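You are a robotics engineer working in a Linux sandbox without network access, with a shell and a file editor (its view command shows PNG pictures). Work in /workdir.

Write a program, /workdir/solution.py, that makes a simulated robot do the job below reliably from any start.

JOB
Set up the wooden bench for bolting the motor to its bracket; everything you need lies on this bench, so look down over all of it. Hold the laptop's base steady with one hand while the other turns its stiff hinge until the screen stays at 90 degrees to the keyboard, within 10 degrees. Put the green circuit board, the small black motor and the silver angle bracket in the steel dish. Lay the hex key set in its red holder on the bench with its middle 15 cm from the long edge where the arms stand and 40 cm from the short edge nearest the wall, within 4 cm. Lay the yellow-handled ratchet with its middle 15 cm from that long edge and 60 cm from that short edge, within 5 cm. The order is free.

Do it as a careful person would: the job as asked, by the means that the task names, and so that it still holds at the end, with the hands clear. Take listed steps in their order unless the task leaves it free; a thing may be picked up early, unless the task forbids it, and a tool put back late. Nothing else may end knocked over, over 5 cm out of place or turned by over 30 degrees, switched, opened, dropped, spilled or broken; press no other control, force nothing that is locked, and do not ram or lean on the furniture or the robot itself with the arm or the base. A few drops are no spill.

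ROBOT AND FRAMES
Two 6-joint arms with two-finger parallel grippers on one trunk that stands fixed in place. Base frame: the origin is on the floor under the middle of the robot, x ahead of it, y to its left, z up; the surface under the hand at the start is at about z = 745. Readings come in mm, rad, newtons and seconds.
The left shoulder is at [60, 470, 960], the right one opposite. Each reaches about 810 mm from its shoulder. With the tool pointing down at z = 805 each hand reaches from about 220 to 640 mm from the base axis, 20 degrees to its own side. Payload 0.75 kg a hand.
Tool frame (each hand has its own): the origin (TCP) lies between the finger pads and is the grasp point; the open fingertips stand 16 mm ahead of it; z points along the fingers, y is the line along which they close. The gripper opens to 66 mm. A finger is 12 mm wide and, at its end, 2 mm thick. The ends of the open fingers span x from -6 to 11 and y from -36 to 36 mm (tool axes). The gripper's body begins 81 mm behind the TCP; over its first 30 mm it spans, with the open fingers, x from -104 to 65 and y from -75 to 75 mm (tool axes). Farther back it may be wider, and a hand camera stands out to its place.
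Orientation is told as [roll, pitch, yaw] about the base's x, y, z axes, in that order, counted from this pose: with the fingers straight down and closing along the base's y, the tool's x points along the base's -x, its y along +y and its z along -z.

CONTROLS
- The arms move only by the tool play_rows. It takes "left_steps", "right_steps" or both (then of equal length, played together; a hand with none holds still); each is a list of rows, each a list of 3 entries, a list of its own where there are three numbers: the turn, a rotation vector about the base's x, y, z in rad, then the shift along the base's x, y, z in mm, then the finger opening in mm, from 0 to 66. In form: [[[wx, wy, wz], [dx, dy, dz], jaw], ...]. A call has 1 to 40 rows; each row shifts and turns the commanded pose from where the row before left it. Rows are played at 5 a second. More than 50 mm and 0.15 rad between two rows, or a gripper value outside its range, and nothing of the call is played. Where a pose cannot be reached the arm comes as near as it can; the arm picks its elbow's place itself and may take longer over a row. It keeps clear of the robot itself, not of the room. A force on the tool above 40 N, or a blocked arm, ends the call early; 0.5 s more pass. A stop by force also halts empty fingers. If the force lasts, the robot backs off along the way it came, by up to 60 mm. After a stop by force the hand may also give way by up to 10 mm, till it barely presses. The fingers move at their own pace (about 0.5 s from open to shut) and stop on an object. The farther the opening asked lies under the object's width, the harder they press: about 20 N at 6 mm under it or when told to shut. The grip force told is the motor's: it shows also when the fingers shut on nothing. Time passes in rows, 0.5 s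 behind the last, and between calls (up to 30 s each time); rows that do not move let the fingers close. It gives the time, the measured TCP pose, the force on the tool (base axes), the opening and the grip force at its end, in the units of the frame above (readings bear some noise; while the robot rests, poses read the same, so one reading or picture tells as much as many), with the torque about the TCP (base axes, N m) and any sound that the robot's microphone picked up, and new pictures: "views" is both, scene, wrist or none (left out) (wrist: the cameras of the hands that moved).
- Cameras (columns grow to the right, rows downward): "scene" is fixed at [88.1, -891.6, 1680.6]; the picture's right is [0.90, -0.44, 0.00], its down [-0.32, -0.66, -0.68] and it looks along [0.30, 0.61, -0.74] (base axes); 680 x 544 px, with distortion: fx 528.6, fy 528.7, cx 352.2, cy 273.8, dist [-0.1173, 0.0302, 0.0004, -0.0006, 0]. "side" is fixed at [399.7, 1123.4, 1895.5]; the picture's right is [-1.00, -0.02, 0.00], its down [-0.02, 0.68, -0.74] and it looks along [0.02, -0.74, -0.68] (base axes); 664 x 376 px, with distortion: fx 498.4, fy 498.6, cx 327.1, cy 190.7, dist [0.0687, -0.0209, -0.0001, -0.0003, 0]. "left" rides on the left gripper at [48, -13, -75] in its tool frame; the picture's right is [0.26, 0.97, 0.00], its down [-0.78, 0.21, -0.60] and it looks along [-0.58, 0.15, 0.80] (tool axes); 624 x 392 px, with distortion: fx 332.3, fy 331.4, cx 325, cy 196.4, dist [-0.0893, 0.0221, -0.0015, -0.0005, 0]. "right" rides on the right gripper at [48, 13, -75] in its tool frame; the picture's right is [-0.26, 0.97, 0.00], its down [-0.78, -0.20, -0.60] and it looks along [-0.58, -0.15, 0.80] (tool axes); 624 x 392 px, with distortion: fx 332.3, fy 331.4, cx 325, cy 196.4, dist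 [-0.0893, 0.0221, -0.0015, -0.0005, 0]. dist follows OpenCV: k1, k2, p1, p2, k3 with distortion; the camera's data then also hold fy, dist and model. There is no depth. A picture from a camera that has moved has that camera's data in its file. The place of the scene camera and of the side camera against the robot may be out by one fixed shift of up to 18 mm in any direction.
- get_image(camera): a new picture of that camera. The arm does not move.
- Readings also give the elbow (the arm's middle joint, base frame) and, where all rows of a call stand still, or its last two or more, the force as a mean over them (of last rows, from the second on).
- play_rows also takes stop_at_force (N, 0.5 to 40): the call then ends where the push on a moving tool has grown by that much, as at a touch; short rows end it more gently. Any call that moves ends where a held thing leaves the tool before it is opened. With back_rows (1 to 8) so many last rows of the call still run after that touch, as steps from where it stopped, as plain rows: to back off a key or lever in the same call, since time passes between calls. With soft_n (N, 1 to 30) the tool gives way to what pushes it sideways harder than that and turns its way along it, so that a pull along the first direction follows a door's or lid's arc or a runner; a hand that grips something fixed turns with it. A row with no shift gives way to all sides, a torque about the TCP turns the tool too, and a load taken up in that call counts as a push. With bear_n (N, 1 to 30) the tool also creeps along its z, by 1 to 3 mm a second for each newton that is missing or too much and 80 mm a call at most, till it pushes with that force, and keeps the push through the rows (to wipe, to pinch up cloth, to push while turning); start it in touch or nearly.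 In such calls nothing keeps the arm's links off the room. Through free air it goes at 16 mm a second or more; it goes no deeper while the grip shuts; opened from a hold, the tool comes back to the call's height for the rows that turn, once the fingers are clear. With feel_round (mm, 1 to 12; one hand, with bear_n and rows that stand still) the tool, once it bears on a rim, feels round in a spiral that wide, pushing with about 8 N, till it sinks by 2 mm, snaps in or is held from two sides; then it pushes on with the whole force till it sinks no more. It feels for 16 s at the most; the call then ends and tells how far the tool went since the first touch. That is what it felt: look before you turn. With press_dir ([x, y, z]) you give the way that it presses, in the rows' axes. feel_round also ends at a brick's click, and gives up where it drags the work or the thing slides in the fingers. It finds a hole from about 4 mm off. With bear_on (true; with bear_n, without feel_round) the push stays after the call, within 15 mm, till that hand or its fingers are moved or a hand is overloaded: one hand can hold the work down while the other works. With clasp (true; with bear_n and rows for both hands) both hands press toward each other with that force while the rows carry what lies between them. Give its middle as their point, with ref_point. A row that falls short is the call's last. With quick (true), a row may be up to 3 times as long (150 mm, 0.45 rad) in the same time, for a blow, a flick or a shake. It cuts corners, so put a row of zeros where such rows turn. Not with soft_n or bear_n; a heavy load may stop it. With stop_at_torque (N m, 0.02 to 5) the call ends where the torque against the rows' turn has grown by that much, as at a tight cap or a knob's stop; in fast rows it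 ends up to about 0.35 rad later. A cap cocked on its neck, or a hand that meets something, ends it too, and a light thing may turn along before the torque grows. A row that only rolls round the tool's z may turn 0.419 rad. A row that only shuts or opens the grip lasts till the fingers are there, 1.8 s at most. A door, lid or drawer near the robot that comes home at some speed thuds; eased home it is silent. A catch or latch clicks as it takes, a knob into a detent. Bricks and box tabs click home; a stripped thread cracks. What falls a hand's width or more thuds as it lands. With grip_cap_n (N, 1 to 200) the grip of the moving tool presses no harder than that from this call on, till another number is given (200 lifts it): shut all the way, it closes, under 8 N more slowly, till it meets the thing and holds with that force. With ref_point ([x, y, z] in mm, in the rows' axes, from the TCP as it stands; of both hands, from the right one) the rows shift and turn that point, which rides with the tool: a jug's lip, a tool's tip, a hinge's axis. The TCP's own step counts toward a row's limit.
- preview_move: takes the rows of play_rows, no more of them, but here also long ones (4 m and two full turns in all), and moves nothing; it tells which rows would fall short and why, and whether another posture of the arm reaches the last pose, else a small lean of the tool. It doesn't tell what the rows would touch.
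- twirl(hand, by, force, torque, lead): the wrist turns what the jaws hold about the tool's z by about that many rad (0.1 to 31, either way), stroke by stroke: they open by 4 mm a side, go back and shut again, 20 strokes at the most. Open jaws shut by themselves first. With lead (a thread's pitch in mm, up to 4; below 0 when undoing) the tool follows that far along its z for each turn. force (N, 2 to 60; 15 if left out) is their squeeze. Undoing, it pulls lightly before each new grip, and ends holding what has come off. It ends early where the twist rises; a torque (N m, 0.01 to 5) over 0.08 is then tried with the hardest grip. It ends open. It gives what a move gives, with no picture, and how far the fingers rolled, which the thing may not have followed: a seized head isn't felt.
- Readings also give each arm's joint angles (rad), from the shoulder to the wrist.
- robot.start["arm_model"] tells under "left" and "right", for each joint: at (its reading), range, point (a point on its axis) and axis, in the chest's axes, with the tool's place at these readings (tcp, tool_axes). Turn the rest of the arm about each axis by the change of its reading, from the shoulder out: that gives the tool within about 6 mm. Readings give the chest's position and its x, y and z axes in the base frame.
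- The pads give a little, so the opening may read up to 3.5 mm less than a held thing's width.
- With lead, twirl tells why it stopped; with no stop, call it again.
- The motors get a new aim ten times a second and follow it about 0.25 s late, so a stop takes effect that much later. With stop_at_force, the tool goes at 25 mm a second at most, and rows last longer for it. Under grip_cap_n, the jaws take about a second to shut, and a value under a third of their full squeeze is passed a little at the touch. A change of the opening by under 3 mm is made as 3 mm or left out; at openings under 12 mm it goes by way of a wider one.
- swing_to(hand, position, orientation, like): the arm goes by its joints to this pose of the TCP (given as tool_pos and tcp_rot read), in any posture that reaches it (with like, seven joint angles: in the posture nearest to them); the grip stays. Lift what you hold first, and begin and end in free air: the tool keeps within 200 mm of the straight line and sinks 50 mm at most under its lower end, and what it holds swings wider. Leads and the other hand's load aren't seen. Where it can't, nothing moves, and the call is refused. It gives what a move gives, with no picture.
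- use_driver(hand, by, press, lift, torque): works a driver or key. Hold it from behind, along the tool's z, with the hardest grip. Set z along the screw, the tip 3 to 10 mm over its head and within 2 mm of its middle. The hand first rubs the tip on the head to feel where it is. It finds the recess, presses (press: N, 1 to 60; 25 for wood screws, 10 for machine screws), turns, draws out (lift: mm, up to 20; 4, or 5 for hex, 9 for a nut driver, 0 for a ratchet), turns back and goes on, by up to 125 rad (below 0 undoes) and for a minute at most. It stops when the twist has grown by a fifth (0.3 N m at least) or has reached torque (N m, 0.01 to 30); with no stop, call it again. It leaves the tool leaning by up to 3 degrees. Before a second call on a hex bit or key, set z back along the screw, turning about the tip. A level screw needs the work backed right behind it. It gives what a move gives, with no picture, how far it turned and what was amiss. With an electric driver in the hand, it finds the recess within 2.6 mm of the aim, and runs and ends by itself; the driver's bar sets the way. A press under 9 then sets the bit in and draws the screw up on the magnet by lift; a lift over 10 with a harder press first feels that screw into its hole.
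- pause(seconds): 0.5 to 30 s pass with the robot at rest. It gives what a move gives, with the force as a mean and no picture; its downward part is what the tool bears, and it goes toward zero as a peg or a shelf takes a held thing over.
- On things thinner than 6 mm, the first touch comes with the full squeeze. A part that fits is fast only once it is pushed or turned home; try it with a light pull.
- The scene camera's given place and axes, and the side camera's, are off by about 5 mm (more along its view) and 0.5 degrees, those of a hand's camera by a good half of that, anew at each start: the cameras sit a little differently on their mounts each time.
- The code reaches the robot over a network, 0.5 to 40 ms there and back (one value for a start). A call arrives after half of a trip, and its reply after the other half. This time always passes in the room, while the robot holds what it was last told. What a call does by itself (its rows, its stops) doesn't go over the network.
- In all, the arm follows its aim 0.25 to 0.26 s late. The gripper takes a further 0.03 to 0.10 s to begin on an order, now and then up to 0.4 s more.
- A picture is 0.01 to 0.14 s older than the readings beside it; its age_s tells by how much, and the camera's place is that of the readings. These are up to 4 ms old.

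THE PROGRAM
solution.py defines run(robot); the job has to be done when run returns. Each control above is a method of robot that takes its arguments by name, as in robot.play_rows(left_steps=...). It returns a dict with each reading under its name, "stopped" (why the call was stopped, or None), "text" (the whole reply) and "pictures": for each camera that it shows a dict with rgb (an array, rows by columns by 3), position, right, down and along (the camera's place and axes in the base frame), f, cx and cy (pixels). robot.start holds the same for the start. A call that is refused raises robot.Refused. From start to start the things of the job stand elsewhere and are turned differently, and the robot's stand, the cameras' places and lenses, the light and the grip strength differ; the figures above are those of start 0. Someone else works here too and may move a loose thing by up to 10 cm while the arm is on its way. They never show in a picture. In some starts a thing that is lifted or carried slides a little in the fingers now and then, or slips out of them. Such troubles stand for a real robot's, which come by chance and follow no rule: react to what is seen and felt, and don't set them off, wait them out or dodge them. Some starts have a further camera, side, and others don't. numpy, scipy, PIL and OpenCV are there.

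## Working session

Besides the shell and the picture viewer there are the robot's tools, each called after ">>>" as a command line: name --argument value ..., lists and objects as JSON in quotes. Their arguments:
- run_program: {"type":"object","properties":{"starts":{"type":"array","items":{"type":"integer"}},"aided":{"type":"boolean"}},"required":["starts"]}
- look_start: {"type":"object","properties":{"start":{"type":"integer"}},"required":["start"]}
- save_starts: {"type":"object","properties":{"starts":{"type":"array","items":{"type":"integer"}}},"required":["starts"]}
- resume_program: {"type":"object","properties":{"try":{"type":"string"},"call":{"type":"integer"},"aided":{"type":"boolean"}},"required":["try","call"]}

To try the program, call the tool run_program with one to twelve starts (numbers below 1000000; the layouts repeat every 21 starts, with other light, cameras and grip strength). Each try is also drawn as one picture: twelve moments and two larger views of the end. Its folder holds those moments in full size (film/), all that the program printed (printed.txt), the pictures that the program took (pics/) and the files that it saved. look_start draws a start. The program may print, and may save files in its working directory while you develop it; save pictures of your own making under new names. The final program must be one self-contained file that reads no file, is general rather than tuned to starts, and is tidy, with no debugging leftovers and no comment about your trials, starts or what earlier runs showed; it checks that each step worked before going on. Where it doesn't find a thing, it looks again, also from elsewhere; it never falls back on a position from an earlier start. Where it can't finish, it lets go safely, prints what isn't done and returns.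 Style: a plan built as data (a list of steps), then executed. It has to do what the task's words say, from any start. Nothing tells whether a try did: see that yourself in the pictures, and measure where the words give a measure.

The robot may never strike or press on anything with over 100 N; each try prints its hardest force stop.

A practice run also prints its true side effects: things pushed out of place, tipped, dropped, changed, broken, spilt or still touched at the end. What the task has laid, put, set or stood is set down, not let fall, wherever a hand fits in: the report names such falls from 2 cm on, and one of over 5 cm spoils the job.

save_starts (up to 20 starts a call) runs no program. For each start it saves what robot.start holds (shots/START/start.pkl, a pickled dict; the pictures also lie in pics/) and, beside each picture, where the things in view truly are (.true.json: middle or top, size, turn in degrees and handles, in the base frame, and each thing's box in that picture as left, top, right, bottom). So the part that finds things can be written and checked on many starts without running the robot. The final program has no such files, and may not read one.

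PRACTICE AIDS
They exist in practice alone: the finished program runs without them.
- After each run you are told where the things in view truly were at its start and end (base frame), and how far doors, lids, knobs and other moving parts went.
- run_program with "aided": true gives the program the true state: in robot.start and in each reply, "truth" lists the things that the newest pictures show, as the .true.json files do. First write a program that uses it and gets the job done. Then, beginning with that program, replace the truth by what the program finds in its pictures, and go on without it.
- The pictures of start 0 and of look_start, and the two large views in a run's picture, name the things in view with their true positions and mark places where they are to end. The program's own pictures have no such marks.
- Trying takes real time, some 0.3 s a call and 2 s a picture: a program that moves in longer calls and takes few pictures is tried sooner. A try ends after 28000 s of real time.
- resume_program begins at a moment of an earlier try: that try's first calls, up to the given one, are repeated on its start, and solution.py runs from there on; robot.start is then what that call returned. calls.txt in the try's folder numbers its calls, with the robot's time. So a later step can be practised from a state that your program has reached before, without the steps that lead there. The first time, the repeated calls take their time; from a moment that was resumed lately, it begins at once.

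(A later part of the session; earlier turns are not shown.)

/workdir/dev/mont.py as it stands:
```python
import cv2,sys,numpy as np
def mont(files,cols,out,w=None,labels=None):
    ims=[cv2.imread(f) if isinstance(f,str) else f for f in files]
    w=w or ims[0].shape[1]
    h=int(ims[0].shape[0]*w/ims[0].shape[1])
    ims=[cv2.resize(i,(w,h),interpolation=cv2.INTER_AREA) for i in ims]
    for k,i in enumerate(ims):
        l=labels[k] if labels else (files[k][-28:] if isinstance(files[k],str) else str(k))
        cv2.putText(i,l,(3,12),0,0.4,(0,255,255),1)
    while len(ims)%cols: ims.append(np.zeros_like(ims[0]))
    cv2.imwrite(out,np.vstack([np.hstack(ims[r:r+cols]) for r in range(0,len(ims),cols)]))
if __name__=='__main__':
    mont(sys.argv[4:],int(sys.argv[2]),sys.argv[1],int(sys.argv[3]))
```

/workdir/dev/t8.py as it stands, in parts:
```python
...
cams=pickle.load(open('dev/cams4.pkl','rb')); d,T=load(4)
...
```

```bash
cd /workdir; python3 - <<'E'
import sys; sys.path.insert(0,'dev')
from t8 import *
from mont import mont
ims=[cams[i]['rgb'][:,:,::-1].copy() for i in (1,2,3,4,6,7,11,12,13) if i in cams]
print(list(cams))
mont(ims,3,'dev/m.png',624)
E
```

```text
[{'position': array([ 306.98644112,  120.36138406, 1070.48195349]), 'right': array([ 0.61789247,  0.78612565, -0.00828581]), 'down': array([ 0.64596917, -0.50159919,  0.57531559]), 'along': array([ 0.44810758, -0.36090288, -0.81786484]), 'f': 332.3, 'cx': 325.0, 'cy': 196.4, 'fy': 331.4, 'dist': array([-0.0893,  0.0221, -0.0015, -0.0005,  0.    ]), 'model': 'radial', 'age_s': 0.015, 'rgb': array([[[ 35,  28,  25],
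        [ 36,  30,  24],
        [ 35,  30,  25],
        ...,
        [113,  87,  59],
        [115,  89,  60],
        [116,  90,  62]],

       [[ 35,  27,  24],
        [ 35,  28,  23],
        [ 36,  30,  24],
        ...,
        [114,  88,  60],
        [115,  88,  61],
        [114,  88,  61]],

       [[ 38,  30,  26],
        [ 39,  31,  28],
        [ 38,  31,  27],
        ...,
        [111,  85,  57],
        [110,  83,  57],
        [111,  84,  58]],

       ...,

       [[ 19,  15,  14],
        [ 19,  16,  14],
        [ 16,  14,  12],
        ...,
        [172, 154, 124],
        [173, 155, 126],
        [173, 155, 126]],

       [[ 20,  18,  16],
        [ 20,  18,  15],
        [ 18,  15,  14],
        ...,
        [170, 152, 123],
        [173, 154, 127],
        [174, 156, 127]],

       [[ 22,  21,  18],
        [ 20,  18,  16],
        [ 18,  15,  14],
        ...,
        [174, 156, 127],
        [174, 156, 128],
        [174, 158, 130]]], shape=(392, 624, 3), dtype=uint8)}, {'position': array([331.96986548, 110.63576602, 925.71142291]), 'right': array([ 0.43697951,  0.89915993, -0.02632479]), 'down': array([ 0.7437979 , -0.34476909,  0.57259741]), 'along': array([ 0.50580332, -0.26976998, -0.81931814]), 'f': 332.3, 'cx': 325.0, 'cy': 196.4, 'fy': 331.4, 'dist': array([-0.0893,  0.0221, -0.0015, -0.0005,  0.    ]), 'model': 'radial', 'age_s': 0.029, 'rgb': array([[[182, 146, 112],
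        [181, 146, 112],
        [182, 147, 113],
        ...,
        [186, 155, 115],
        [187, 157, 116],
        [188, 158, 117]],

       [[182, 147, 114],
        [182, 146, 113],
        [182, 147, 113],
        ...,
        [185, 153, 112],
        [185, 152, 112],
        [187, 155, 114]],

       [[183, 149, 114],
        [182, 147, 113],
        [183, 150, 114],
        ...,
        [183, 150, 109],
        [183, 150, 109],
        [185, 153, 111]],

       ...,

       [[ 16,  11,   9],
        [ 13,  10,   8],
        [  9,   8,   6],
        ...,
        [178, 161, 132],
        [178, 160, 131],
        [178, 160, 130]],

       [[ 16,  12,   9],
        [ 14,  12,   9],
        [ 14,  12,  11],
        ...,
        [180, 163, 134],
        [177, 160, 131],
        [178, 160, 131]],

       [[ 16,  12,  10],
        [ 15,  13,   9],
        [ 15,  12,  10],
        ...,
        [180, 162, 133],
        [179, 161, 132],
        [179, 163, 133]]], shape=(392, 624, 3), dtype=uint8)}, {'position': array([326.22484714, 106.48535217, 865.43585294]), 'right': array([0.42775037, 0.90377173, 0.01302944]), 'down': array([ 0.71269129, -0.34605623,  0.61017134]), 'along': array([ 0.55588115, -0.25179512, -0.79214055]), 'f': 332.3, 'cx': 325.0, 'cy': 196.4, 'fy': 331.4, 'dist': array([-0.0893,  0.0221, -0.0015, -0.0005,  0.    ]), 'model': 'radial', 'age_s': 0.031, 'rgb': array([[[198, 172, 136],
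        [200, 174, 139],
        [198, 170, 135],
        ...,
        [152, 117,  81],
        [151, 117,  80],
        [151, 119,  82]],

       [[198, 171, 136],
        [199, 173, 136],
        [199, 172, 134],
        ...,
        [154, 120,  85],
        [153, 119,  84],
        [155, 120,  84]],

       [[198, 172, 136],
        [199, 172, 136],
        [199, 172, 135],
        ...,
        [153, 120,  84],
        [153, 120,  85],
        [155, 121,  85]],

       ...,

       [[ 21,  19,  20],
        [ 18,  17,  18],
        [ 14,  13,  13],
        ...,
        [209, 180, 140],
        [207, 180, 138],
        [207, 180, 138]],

       [[ 21,  17,  19],
        [ 21,  19,  19],
        [ 18,  16,  17],
        ...,
        [202, 172, 131],
        [202, 173, 131],
        [200, 170, 129]],

       [[ 23,  22,  20],
        [ 22,  21,  20],
        [ 19,  18,  18],
        ...,
        [199, 168, 126],
        [196, 165, 124],
        [195, 162, 122]]], shape=(392, 624, 3), dtype=uint8)}, {'position': array([ 166.72057247,  302.18083528, 1070.92370607]), 'right': array([0.57793084, 0.81600384, 0.00310616]), 'down': array([ 0.67100718, -0.47733587,  0.5675154 ]), 'along': array([ 0.46461726, -0.32583655, -0.82333296]), 'f': 332.3, 'cx': 325.0, 'cy': 196.4, 'fy': 331.4, 'dist': array([-0.0893,  0.0221, -0.0015, -0.0005,  0.    ]), 'model': 'radial', 'age_s': 0.03, 'rgb': array([[[ 78,  80,  81],
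        [ 80,  80,  83],
        [ 77,  78,  82],
        ...,
        [147, 128, 103],
        [149, 130, 106],
        [147, 128, 104]],

       [[ 79,  80,  82],
        [ 79,  79,  83],
        [ 80,  80,  83],
        ...,
        [147, 128, 103],
        [148, 129, 105],
        [147, 127, 103]],

       [[ 78,  78,  80],
        [ 77,  77,  80],
        [ 80,  79,  84],
        ...,
        [146, 127, 102],
        [147, 129, 104],
        [145, 126, 101]],

       ...,

       [[ 23,  21,  18],
        [ 21,  18,  17],
        [ 17,  14,  14],
        ...,
        [190, 175, 146],
        [189, 173, 145],
        [186, 170, 143]],

       [[ 22,  19,  17],
        [ 22,  19,  16],
        [ 22,  18,  17],
        ...,
        [190, 174, 145],
        [187, 173, 144],
        [185, 171, 143]],

       [[ 20,  16,  14],
        [ 19,  17,  13],
        [ 23,  19,  17],
        ...,
        [187, 171, 143],
        [186, 172, 143],
        [188, 173, 146]]], shape=(392, 624, 3), dtype=uint8)}, {'position': array([217.26449854, 317.05168282, 932.74900879]), 'right': array([ 0.86916979,  0.49309745, -0.03631434]), 'down': array([ 0.42160046, -0.70072382,  0.57545343]), 'along': array([ 0.25839401, -0.51545974, -0.81706599]), 'f': 332.3, 'cx': 325.0, 'cy': 196.4, 'fy': 331.4, 'dist': array([-0.0893,  0.0221, -0.0015, -0.0005,  0.    ]), 'model': 'radial', 'age_s': 0.044, 'rgb': array([[[ 43,  45,  46],
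        [ 42,  44,  45],
        [ 43,  45,  47],
        ...,
        [163, 125,  87],
        [166, 128,  90],
        [168, 130,  91]],

       [[ 43,  43,  45],
        [ 45,  45,  47],
        [ 47,  46,  49],
        ...,
        [165, 126,  89],
        [166, 130,  92],
        [165, 129,  91]],

       [[ 45,  44,  48],
        [ 48,  47,  50],
        [ 48,  47,  50],
        ...,
        [166, 129,  92],
        [166, 130,  91],
        [164, 130,  90]],

       ...,

       [[ 21,  22,  21],
        [ 21,  20,  20],
        [ 17,  15,  16],
        ...,
        [197, 167, 126],
        [195, 165, 123],
        [192, 161, 120]],

       [[ 21,  20,  19],
        [ 24,  22,  22],
        [ 22,  22,  21],
        ...,
        [191, 160, 119],
        [187, 155, 113],
        [184, 151, 109]],

       [[ 21,  19,  17],
        [ 25,  24,  22],
        [ 24,  23,  23],
        ...,
        [186, 154, 111],
        [183, 150, 106],
        [181, 146, 105]]], shape=(392, 624, 3), dtype=uint8)}, {'position': array([211.30611531, 318.4913826 , 891.73644938]), 'right': array([ 0.86908694,  0.49458719, -0.00941831]), 'down': array([ 0.4037454 , -0.69819804,  0.59122662]), 'along': array([ 0.28578706, -0.51758703, -0.80643561]), 'f': 332.3, 'cx': 325.0, 'cy': 196.4, 'fy': 331.4, 'dist': array([-0.0893,  0.0221, -0.0015, -0.0005,  0.    ]), 'model': 'radial', 'age_s': 0.021, 'rgb': array([[[ 42,  40,  42],
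        [ 42,  42,  46],
        [ 43,  43,  45],
        ...,
        [159, 118,  78],
        [159, 118,  78],
        [160, 118,  78]],

       [[ 43,  42,  44],
        [ 40,  40,  43],
        [ 42,  42,  44],
        ...,
        [160, 119,  79],
        [162, 120,  81],
        [162, 119,  80]],

       [[ 44,  43,  46],
        [ 43,  42,  45],
        [ 42,  42,  44],
        ...,
        [161, 119,  79],
        [163, 120,  80],
        [162, 120,  79]],

       ...,

       [[ 30,  26,  26],
        [ 26,  23,  22],
        [ 18,  16,  15],
        ...,
        [ 90,  90,  87],
        [ 88,  86,  85],
        [ 90,  88,  87]],

       [[ 26,  23,  21],
        [ 24,  23,  21],
        [ 25,  22,  22],
        ...,
        [ 90,  87,  87],
        [ 88,  85,  84],
        [ 89,  87,  85]],

       [[ 27,  24,  21],
        [ 27,  24,  22],
        [ 26,  24,  24],
        ...,
        [ 90,  89,  87],
        [ 90,  87,  86],
        [ 87,  85,  83]]], shape=(392, 624, 3), dtype=uint8)}, {'position': array([ 466.94518195,  261.81433847, 1068.46258439]), 'right': array([0.17784846, 0.98412207, 0.00455761]), 'down': array([ 0.79313563, -0.14616417,  0.59124707]), 'along': array([ 0.58250144, -0.10152344, -0.80646302]), 'f': 332.3, 'cx': 325.0, 'cy': 196.4, 'fy': 331.4, 'dist': array([-0.0893,  0.0221, -0.0015, -0.0005,  0.    ]), 'model': 'radial', 'age_s': 0.032, 'rgb': array([[[189, 164, 129],
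        [193, 165, 131],
        [194, 167, 133],
        ...,
        [147, 129, 105],
        [147, 129, 106],
        [149, 130, 107]],

       [[190, 164, 129],
        [190, 164, 129],
        [192, 165, 131],
        ...,
        [146, 129, 106],
        [146, 128, 105],
        [143, 126, 102]],

       [[191, 163, 129],
        [188, 162, 127],
        [189, 163, 128],
        ...,
        [146, 128, 105],
        [144, 127, 103],
        [143, 125, 101]],

       ...,

       [[ 17,  15,  14],
        [ 18,  16,  15],
        [ 16,  14,  14],
        ...,
        [141, 134, 130],
        [143, 136, 131],
        [146, 137, 134]],

       [[ 18,  16,  16],
        [ 19,  17,  16],
        [ 16,  14,  13],
        ...,
        [143, 135, 130],
        [145, 137, 132],
        [144, 137, 132]],

       [[ 17,  15,  14],
        [ 21,  18,  17],
        [ 17,  16,  15],
        ...,
        [144, 136, 131],
        [145, 137, 132],
        [144, 136, 130]]], shape=(392, 624, 3), dtype=uint8)}, {'position': array([504.39786542, 275.55077965, 925.11073106]), 'right': array([ 0.33158493,  0.94323746, -0.01824122]), 'down': array([ 0.76906796, -0.25904477,  0.58429662]), 'along': array([ 0.54638038, -0.20770022, -0.81132883]), 'f': 332.3, 'cx': 325.0, 'cy': 196.4, 'fy': 331.4, 'dist': array([-0.0893,  0.0221, -0.0015, -0.0005,  0.    ]), 'model': 'radial', 'age_s': 0.013, 'rgb': array([[[191, 162, 122],
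        [191, 160, 122],
        [192, 161, 123],
        ...,
        [153, 123,  86],
        [155, 124,  87],
        [157, 125,  89]],

       [[190, 161, 122],
        [190, 160, 122],
        [194, 163, 125],
        ...,
        [155, 123,  88],
        [154, 122,  86],
        [156, 123,  88]],

       [[193, 164, 125],
        [190, 161, 122],
        [194, 163, 125],
        ...,
        [155, 123,  88],
        [155, 123,  87],
        [156, 124,  89]],

       ...,

       [[ 15,  12,  10],
        [ 16,  14,  11],
        [ 13,  11,  10],
        ...,
        [151, 135, 113],
        [147, 133, 111],
        [142, 126, 106]],

       [[ 15,  11,  10],
        [ 17,  13,  12],
        [ 16,  14,  12],
        ...,
        [150, 136, 112],
        [144, 131, 108],
        [133, 119,  97]],

       [[ 15,  11,  10],
        [ 18,  14,  13],
        [ 18,  16,  13],
        ...,
        [149, 135, 112],
        [140, 125, 104],
        [114, 100,  79]]], shape=(392, 624, 3), dtype=uint8)}, {'position': array([503.60468165, 276.41641057, 898.01702804]), 'right': array([ 0.31429669,  0.94888978, -0.02719642]), 'down': array([ 0.77412332, -0.23968918,  0.58594436]), 'along': array([ 0.54946881, -0.20517064, -0.80986761]), 'f': 332.3, 'cx': 325.0, 'cy': 196.4, 'fy': 331.4, 'dist': array([-0.0893,  0.0221, -0.0015, -0.0005,  0.    ]), 'model': 'radial', 'age_s': 0.024, 'rgb': array([[[190, 166, 131],
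        [189, 164, 130],
        [189, 164, 129],
        ...,
        [143, 114,  83],
        [145, 115,  85],
        [144, 115,  84]],

       [[190, 165, 128],
        [191, 164, 129],
        [192, 168, 131],
        ...,
        [147, 118,  86],
        [146, 117,  84],
        [144, 114,  83]],

       [[187, 162, 125],
        [191, 166, 129],
        [193, 168, 131],
        ...,
        [145, 117,  85],
        [145, 117,  84],
        [145, 115,  84]],

       ...,

       [[ 17,  13,  12],
        [ 18,  15,  14],
        [ 13,  11,  10],
        ...,
        [164, 149, 124],
        [163, 149, 123],
        [159, 144, 119]],

       [[ 18,  15,  12],
        [ 18,  15,  13],
        [ 17,  14,  12],
        ...,
        [164, 149, 126],
        [163, 148, 124],
        [159, 144, 120]],

       [[ 17,  15,  12],
        [ 18,  14,  12],
        [ 18,  15,  12],
        ...,
        [166, 151, 127],
        [167, 151, 127],
        [163, 147, 123]]], shape=(392, 624, 3), dtype=uint8)}, {'position': array([ 299.28552541, -182.33185907, 1075.26366746]), 'right': array([-0.45952593,  0.88710373,  0.04464513]), 'down': array([0.7094054 , 0.33627314, 0.61934851]), 'along': array([ 0.53437732,  0.31616155, -0.78384882]), 'f': 332.3, 'cx': 325.0, 'cy': 196.4, 'fy': 331.4, 'dist': array([-0.0893,  0.0221, -0.0015, -0.0005,  0.    ]), 'model': 'radial', 'age_s': 0.03, 'rgb': array([[[246, 216, 174],
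        [243, 213, 171],
        [245, 215, 172],
        ...,
        [148, 131, 105],
        [151, 133, 108],
        [153, 132, 108]],

       [[244, 214, 171],
        [244, 214, 172],
        [243, 214, 172],
        ...,
        [148, 130, 104],
        [149, 131, 106],
        [151, 133, 108]],

       [[244, 215, 173],
        [242, 213, 171],
        [243, 214, 171],
        ...,
        [147, 130, 104],
        [148, 130, 106],
        [149, 131, 106]],

       ...,

       [[ 20,  20,  18],
        [ 19,  20,  18],
        [ 19,  17,  17],
        ...,
        [ 25,  21,  22],
        [ 24,  21,  21],
        [ 23,  21,  21]],

       [[ 19,  19,  18],
        [ 19,  17,  17],
        [ 17,  16,  17],
        ...,
        [ 25,  22,  22],
        [ 25,  22,  22],
        [ 25,  22,  21]],

       [[ 19,  18,  17],
        [ 18,  17,  16],
        [ 17,  16,  15],
        ...,
        [ 24,  21,  20],
        [ 26,  23,  23],
        [ 25,  21,  21]]], shape=(392, 624, 3), dtype=uint8)}, {'position': array([ 350.22756265, -201.81081195,  929.49652441]), 'right': array([-0.80566972,  0.59213937,  0.01758634]), 'down': array([0.45723689, 0.6028617 , 0.65378302]), 'along': array([ 0.37658119,  0.5347396 , -0.75650678]), 'f': 332.3, 'cx': 325.0, 'cy': 196.4, 'fy': 331.4, 'dist': array([-0.0893,  0.0221, -0.0015, -0.0005,  0.    ]), 'model': 'radial', 'age_s': 0.044, 'rgb': array([[[226, 189, 142],
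        [225, 189, 141],
        [221, 185, 137],
        ...,
        [176, 128,  80],
        [178, 130,  82],
        [177, 129,  81]],

       [[226, 189, 141],
        [224, 187, 139],
        [224, 187, 138],
        ...,
        [176, 129,  81],
        [175, 129,  80],
        [176, 129,  81]],

       [[227, 190, 142],
        [224, 187, 139],
        [224, 188, 138],
        ...,
        [176, 129,  80],
        [175, 128,  79],
        [176, 130,  81]],

       ...,

       [[ 24,  24,  21],
        [ 24,  23,  22],
        [ 25,  24,  24],
        ...,
        [ 29,  26,  27],
        [ 25,  24,  24],
        [ 25,  24,  24]],

       [[ 27,  24,  22],
        [ 26,  24,  24],
        [ 26,  24,  23],
        ...,
        [ 28,  26,  26],
        [ 26,  24,  23],
        [ 27,  24,  24]],

       [[ 29,  28,  27],
        [ 27,  25,  26],
        [ 26,  23,  23],
        ...,
        [ 29,  26,  25],
        [ 26,  24,  22],
        [ 26,  24,  23]]], shape=(392, 624, 3), dtype=uint8)}, {'position': array([ 347.2185708 , -200.10832132,  890.91500452]), 'right': array([-0.79548417,  0.60595504,  0.00826008]), 'down': array([0.46662852, 0.60391855, 0.64614716]), 'along': array([ 0.38653871,  0.51784953, -0.76313105]), 'f': 332.3, 'cx': 325.0, 'cy': 196.4, 'fy': 331.4, 'dist': array([-0.0893,  0.0221, -0.0015, -0.0005,  0.    ]), 'model': 'radial', 'age_s': 0.044, 'rgb': array([[[219, 187, 140],
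        [222, 189, 142],
        [221, 187, 141],
        ...,
        [179, 137,  91],
        [178, 138,  91],
        [180, 138,  91]],

       [[219, 185, 138],
        [221, 188, 141],
        [219, 187, 139],
        ...,
        [179, 136,  92],
        [178, 137,  92],
        [179, 138,  92]],

       [[219, 186, 139],
        [220, 186, 139],
        [220, 187, 140],
        ...,
        [177, 137,  91],
        [178, 138,  92],
        [180, 139,  94]],

       ...,

       [[ 27,  25,  23],
        [ 25,  22,  20],
        [ 25,  23,  20],
        ...,
        [ 27,  24,  25],
        [ 27,  24,  24],
        [ 23,  23,  22]],

       [[ 24,  23,  21],
        [ 23,  21,  20],
        [ 23,  22,  19],
        ...,
        [ 24,  21,  21],
        [ 24,  21,  20],
        [ 23,  21,  20]],

       [[ 26,  24,  23],
        [ 24,  23,  21],
        [ 25,  24,  21],
        ...,
        [ 23,  21,  21],
        [ 25,  24,  22],
        [ 23,  21,  19]]], shape=(392, 624, 3), dtype=uint8)}, {'position': array([ 290.26832678, -279.42229708, 1071.02840707]), 'right': array([-0.31785364,  0.94645596,  0.05670516]), 'down': array([0.7599973 , 0.21857827, 0.61204017]), 'along': array([ 0.56688716,  0.23763668, -0.78876802]), 'f': 332.3, 'cx': 325.0, 'cy': 196.4, 'fy': 331.4, 'dist': array([-0.0893,  0.0221, -0.0015, -0.0005,  0.    ]), 'model': 'radial', 'age_s': 0.03, 'rgb': array([[[255, 247, 201],
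        [255, 248, 204],
        [255, 247, 204],
        ...,
        [177, 138,  94],
        [177, 140,  97],
        [178, 140,  96]],

       [[255, 245, 200],
        [253, 244, 199],
        [254, 245, 201],
        ...,
        [177, 139,  95],
        [177, 139,  96],
        [178, 139,  95]],

       [[255, 244, 199],
        [255, 244, 199],
        [255, 244, 200],
        ...,
        [175, 137,  93],
        [176, 137,  93],
        [175, 137,  93]],

       ...,

       [[ 23,  20,  18],
        [ 25,  22,  20],
        [ 27,  24,  24],
        ...,
        [ 25,  23,  21],
        [ 26,  23,  21],
        [ 26,  23,  21]],

       [[ 24,  22,  21],
        [ 25,  22,  21],
        [ 26,  23,  22],
        ...,
        [ 25,  23,  22],
        [ 27,  23,  23],
        [ 26,  22,  21]],

       [[ 22,  21,  19],
        [ 23,  21,  20],
        [ 24,  21,  19],
        ...,
        [ 27,  23,  23],
        [ 28,  24,  23],
        [ 29,  25,  25]]], shape=(392, 624, 3), dtype=uint8)}, {'position': array([ 330.38495242, -295.60446041,  931.42987804]), 'right': array([-0.6359051 ,  0.77125036,  0.026307  ]), 'down': array([0.59953715, 0.47226946, 0.64615909]), 'along': array([ 0.48602875,  0.42659171, -0.7627943 ]), 'f': 332.3, 'cx': 325.0, 'cy': 196.4, 'fy': 331.4, 'dist': array([-0.0893,  0.0221, -0.0015, -0.0005,  0.    ]), 'model': 'radial', 'age_s': 0.044, 'rgb': array([[[235, 207, 162],
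        [235, 206, 162],
        [235, 206, 162],
        ...,
        [156, 113,  71],
        [157, 114,  73],
        [153, 110,  68]],

       [[236, 207, 163],
        [236, 207, 162],
        [235, 206, 162],
        ...,
        [157, 115,  73],
        [157, 114,  71],
        [153, 111,  68]],

       [[234, 206, 160],
        [237, 207, 163],
        [236, 207, 163],
        ...,
        [157, 115,  72],
        [158, 115,  71],
        [153, 111,  67]],

       ...,

       [[ 22,  20,  20],
        [ 22,  21,  20],
        [ 20,  19,  19],
        ...,
        [ 20,  17,  17],
        [ 19,  17,  15],
        [ 20,  17,  15]],

       [[ 23,  21,  20],
        [ 23,  22,  21],
        [ 22,  20,  19],
        ...,
        [ 18,  16,  14],
        [ 19,  17,  14],
        [ 19,  18,  15]],

       [[ 21,  19,  19],
        [ 23,  21,  21],
        [ 22,  20,  20],
        ...,
        [ 20,  19,  17],
        [ 22,  20,  17],
        [ 21,  19,  15]]], shape=(392, 624, 3), dtype=uint8)}, {'position': array([ 332.89823839, -300.48892619,  912.76772021]), 'right': array([-0.65119331,  0.75704681,  0.05307721]), 'down': array([0.59964728, 0.4702792 , 0.64748942]), 'along': array([ 0.46526074,  0.45343257, -0.76031744]), 'f': 332.3, 'cx': 325.0, 'cy': 196.4, 'fy': 331.4, 'dist': array([-0.0893,  0.0221, -0.0015, -0.0005,  0.    ]), 'model': 'radial', 'age_s': 0.033, 'rgb': array([[[182, 176, 167],
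        [229, 226, 220],
        [255, 255, 255],
        ...,
        [183, 136,  87],
        [182, 136,  88],
        [185, 139,  89]],

       [[171, 164, 154],
        [209, 204, 198],
        [255, 255, 253],
        ...,
        [185, 137,  91],
        [183, 137,  89],
        [183, 136,  88]],

       [[154, 147, 133],
        [185, 179, 170],
        [232, 230, 224],
        ...,
        [185, 138,  91],
        [185, 138,  90],
        [185, 139,  91]],

       ...,

       [[ 25,  22,  23],
        [ 26,  24,  24],
        [ 27,  25,  24],
        ...,
        [ 25,  22,  20],
        [ 27,  23,  22],
        [ 29,  24,  23]],

       [[ 29,  27,  27],
        [ 27,  26,  24],
        [ 28,  25,  25],
        ...,
        [ 26,  23,  22],
        [ 25,  22,  21],
        [ 28,  24,  22]],

       [[ 28,  27,  25],
        [ 27,  25,  24],
        [ 29,  25,  25],
        ...,
        [ 26,  23,  20],
        [ 25,  22,  20],
        [ 28,  24,  21]]], shape=(392, 624, 3), dtype=uint8)}, {'position': array([ 278.52280715, -468.15037818, 1072.4239589 ]), 'right': array([0.25413772, 0.96576484, 0.05205285]), 'down': array([ 0.74850165, -0.23048014,  0.62184297]), 'along': array([ 0.61256806, -0.11895454, -0.78144607]), 'f': 332.3, 'cx': 325.0, 'cy': 196.4, 'fy': 331.4, 'dist': array([-0.0893,  0.0221, -0.0015, -0.0005,  0.    ]), 'model': 'radial', 'age_s': 0.02, 'rgb': array([[[253, 253, 236],
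        [254, 253, 236],
        [254, 255, 236],
        ...,
        [114,  99,  87],
        [125, 116, 111],
        [116, 108, 107]],

       [[253, 252, 236],
        [255, 254, 237],
        [254, 254, 236],
        ...,
        [117, 104,  93],
        [121, 113, 108],
        [110, 104, 101]],

       [[255, 254, 238],
        [255, 254, 237],
        [255, 255, 236],
        ...,
        [122, 110, 101],
        [118, 111, 106],
        [102,  98,  95]],

       ...,

       [[ 20,  17,  16],
        [ 20,  18,  17],
        [ 21,  20,  18],
        ...,
        [ 34,  30,  27],
        [ 33,  30,  26],
        [ 34,  31,  27]],

       [[ 21,  19,  16],
        [ 21,  19,  16],
        [ 20,  18,  17],
        ...,
        [ 34,  30,  26],
        [ 33,  28,  25],
        [ 34,  30,  27]],

       [[ 23,  21,  18],
        [ 24,  21,  18],
        [ 21,  18,  17],
        ...,
        [ 34,  30,  26],
        [ 34,  29,  26],
        [ 31,  30,  25]]], shape=(392, 624, 3), dtype=uint8)}, {'position': array([ 346.19113361, -490.71213143,  958.90785795]), 'right': array([0.27117607, 0.96153662, 0.04356843]), 'down': array([ 0.7348662 , -0.23603532,  0.63578454]), 'along': array([ 0.62156463, -0.14042975, -0.77058847]), 'f': 332.3, 'cx': 325.0, 'cy': 196.4, 'fy': 331.4, 'dist': array([-0.0893,  0.0221, -0.0015, -0.0005,  0.    ]), 'model': 'radial', 'age_s': 0.024, 'rgb': array([[[254, 254, 234],
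        [255, 255, 234],
        [254, 253, 232],
        ...,
        [177, 131,  82],
        [177, 131,  82],
        [177, 131,  81]],

       [[255, 255, 234],
        [255, 255, 235],
        [255, 255, 234],
        ...,
        [178, 133,  83],
        [178, 132,  83],
        [177, 132,  81]],

       [[255, 255, 235],
        [255, 255, 234],
        [255, 255, 234],
        ...,
        [178, 133,  83],
        [177, 131,  83],
        [178, 131,  82]],

       ...,

       [[ 18,  15,  13],
        [ 17,  15,  13],
        [ 18,  15,  14],
        ...,
        [ 35,  31,  26],
        [ 33,  30,  25],
        [ 34,  31,  27]],

       [[ 18,  14,  13],
        [ 17,  14,  13],
        [ 18,  15,  14],
        ...,
        [ 32,  29,  24],
        [ 32,  28,  24],
        [ 34,  30,  25]],

       [[ 19,  15,  14],
        [ 20,  16,  14],
        [ 19,  17,  15],
        ...,
        [ 32,  29,  25],
        [ 33,  29,  27],
        [ 36,  33,  29]]], shape=(392, 624, 3), dtype=uint8)}, {'position': array([ 422.88373958,   86.96191184, 1058.91762089]), 'right': array([ 0.45177573,  0.8904856 , -0.05517198]), 'down': array([ 0.57127726, -0.24113524,  0.78455961]), 'along': array([ 0.68524945, -0.38585842, -0.61772973]), 'f': 332.3, 'cx': 325.0, 'cy': 196.4, 'fy': 331.4, 'dist': array([-0.0893,  0.0221, -0.0015, -0.0005,  0.    ]), 'model': 'radial', 'age_s': 0.032, 'rgb': array([[[  8,   5,   2],
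        [ 10,   7,   4],
        [ 10,   7,   5],
        ...,
        [ 53,  55,  58],
        [ 54,  56,  57],
        [ 54,  54,  57]],

       [[  8,   6,   3],
        [  7,   6,   3],
        [  8,   7,   5],
        ...,
        [ 52,  54,  56],
        [ 52,  53,  55],
        [ 54,  54,  56]],

       [[ 10,   9,   6],
        [  7,   6,   3],
        [  7,   5,   4],
        ...,
        [ 53,  54,  57],
        [ 53,  54,  56],
        [ 56,  57,  58]],

       ...,

       [[ 24,  24,  23],
        [ 23,  22,  20],
        [ 18,  17,  16],
        ...,
        [113, 109, 103],
        [115, 110, 104],
        [118, 113, 105]],

       [[ 23,  21,  20],
        [ 23,  21,  19],
        [ 22,  21,  19],
        ...,
        [113, 110, 103],
        [116, 111, 104],
        [117, 111, 103]],

       [[ 24,  21,  19],
        [ 23,  22,  20],
        [ 23,  22,  20],
        ...,
        [114, 110, 103],
        [115, 109, 102],
        [117, 112, 103]]], shape=(392, 624, 3), dtype=uint8)}, {'position': array([462.13774723,  64.12829592, 924.6789063 ]), 'right': array([ 0.45374497,  0.88309366, -0.11890028]), 'down': array([ 0.37822188, -0.06998643,  0.92300475]), 'along': array([ 0.80683536, -0.46388458, -0.36581447]), 'f': 332.3, 'cx': 325.0, 'cy': 196.4, 'fy': 331.4, 'dist': array([-0.0893,  0.0221, -0.0015, -0.0005,  0.    ]), 'model': 'radial', 'age_s': 0.013, 'rgb': array([[[ 51,  51,  53],
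        [ 51,  50,  52],
        [ 53,  51,  53],
        ...,
        [195, 165, 122],
        [196, 166, 123],
        [197, 166, 123]],

       [[ 47,  47,  49],
        [ 49,  49,  51],
        [ 50,  50,  52],
        ...,
        [196, 165, 123],
        [196, 165, 122],
        [195, 163, 120]],

       [[ 47,  48,  50],
        [ 49,  49,  52],
        [ 51,  52,  54],
        ...,
        [196, 165, 124],
        [194, 163, 121],
        [194, 162, 119]],

       ...,

       [[ 37,  37,  35],
        [ 37,  36,  35],
        [ 29,  27,  26],
        ...,
        [125, 120, 113],
        [130, 124, 118],
        [130, 126, 118]],

       [[ 36,  36,  34],
        [ 38,  37,  35],
        [ 35,  34,  32],
        ...,
        [126, 122, 113],
        [130, 126, 117],
        [132, 128, 119]],

       [[ 36,  34,  34],
        [ 37,  36,  34],
        [ 38,  37,  36],
        ...,
        [125, 122, 112],
        [128, 124, 114],
        [129, 127, 119]]], shape=(392, 624, 3), dtype=uint8)}]Traceback (most recent call last):
  File "<stdin>", line 6, in <module>
  File "/workdir/dev/mont.py", line 5, in mont
    h=int(ims[0].shape[0]*w/ims[0].shape[1])
          ~~~^^^
IndexError: list index out of range
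```

View /workdir/dev/m.png

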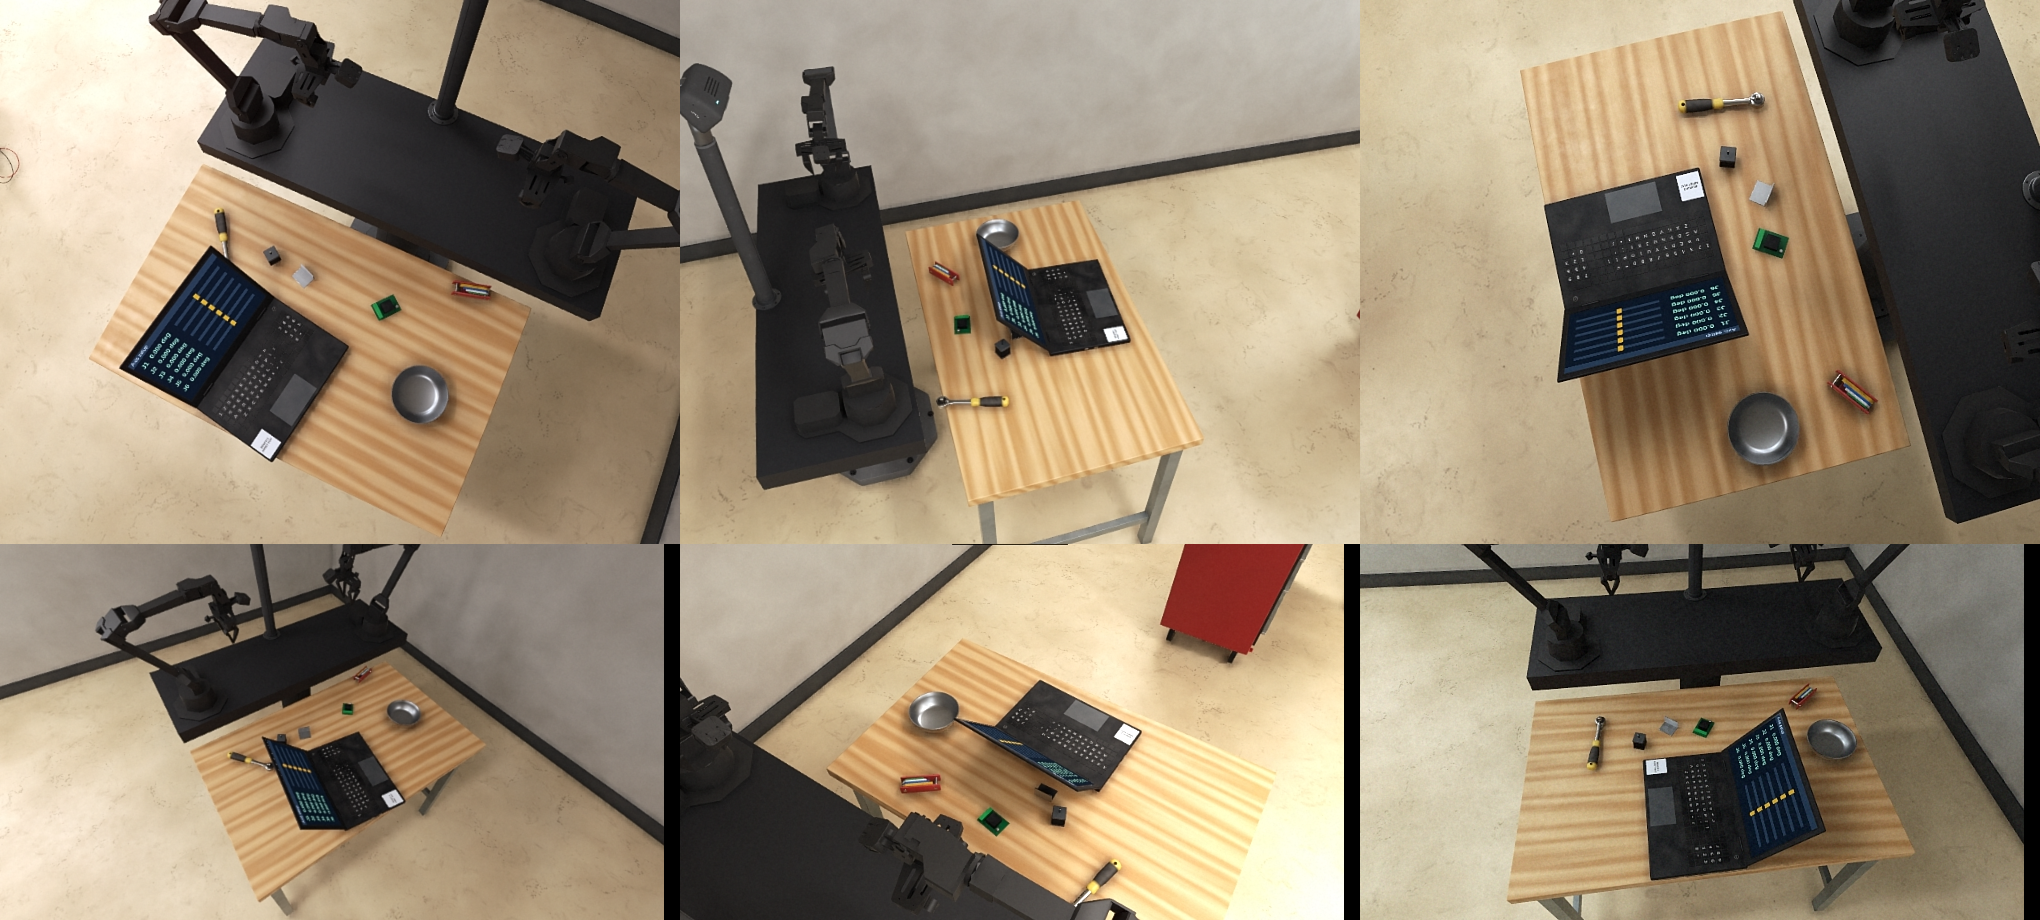

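```bash
cd /workdir; python3 - <<'E' 2>&1 | tail -3
import sys; sys.path.insert(0,'dev')
from t8 import *
from mont import mont
ims=[cams[i]['rgb'][:,:,::-1].copy() for i in (1,4,7,10,13,15)]
mont(ims,3,'dev/m.png',624)
E
```

```text
(no output)
```

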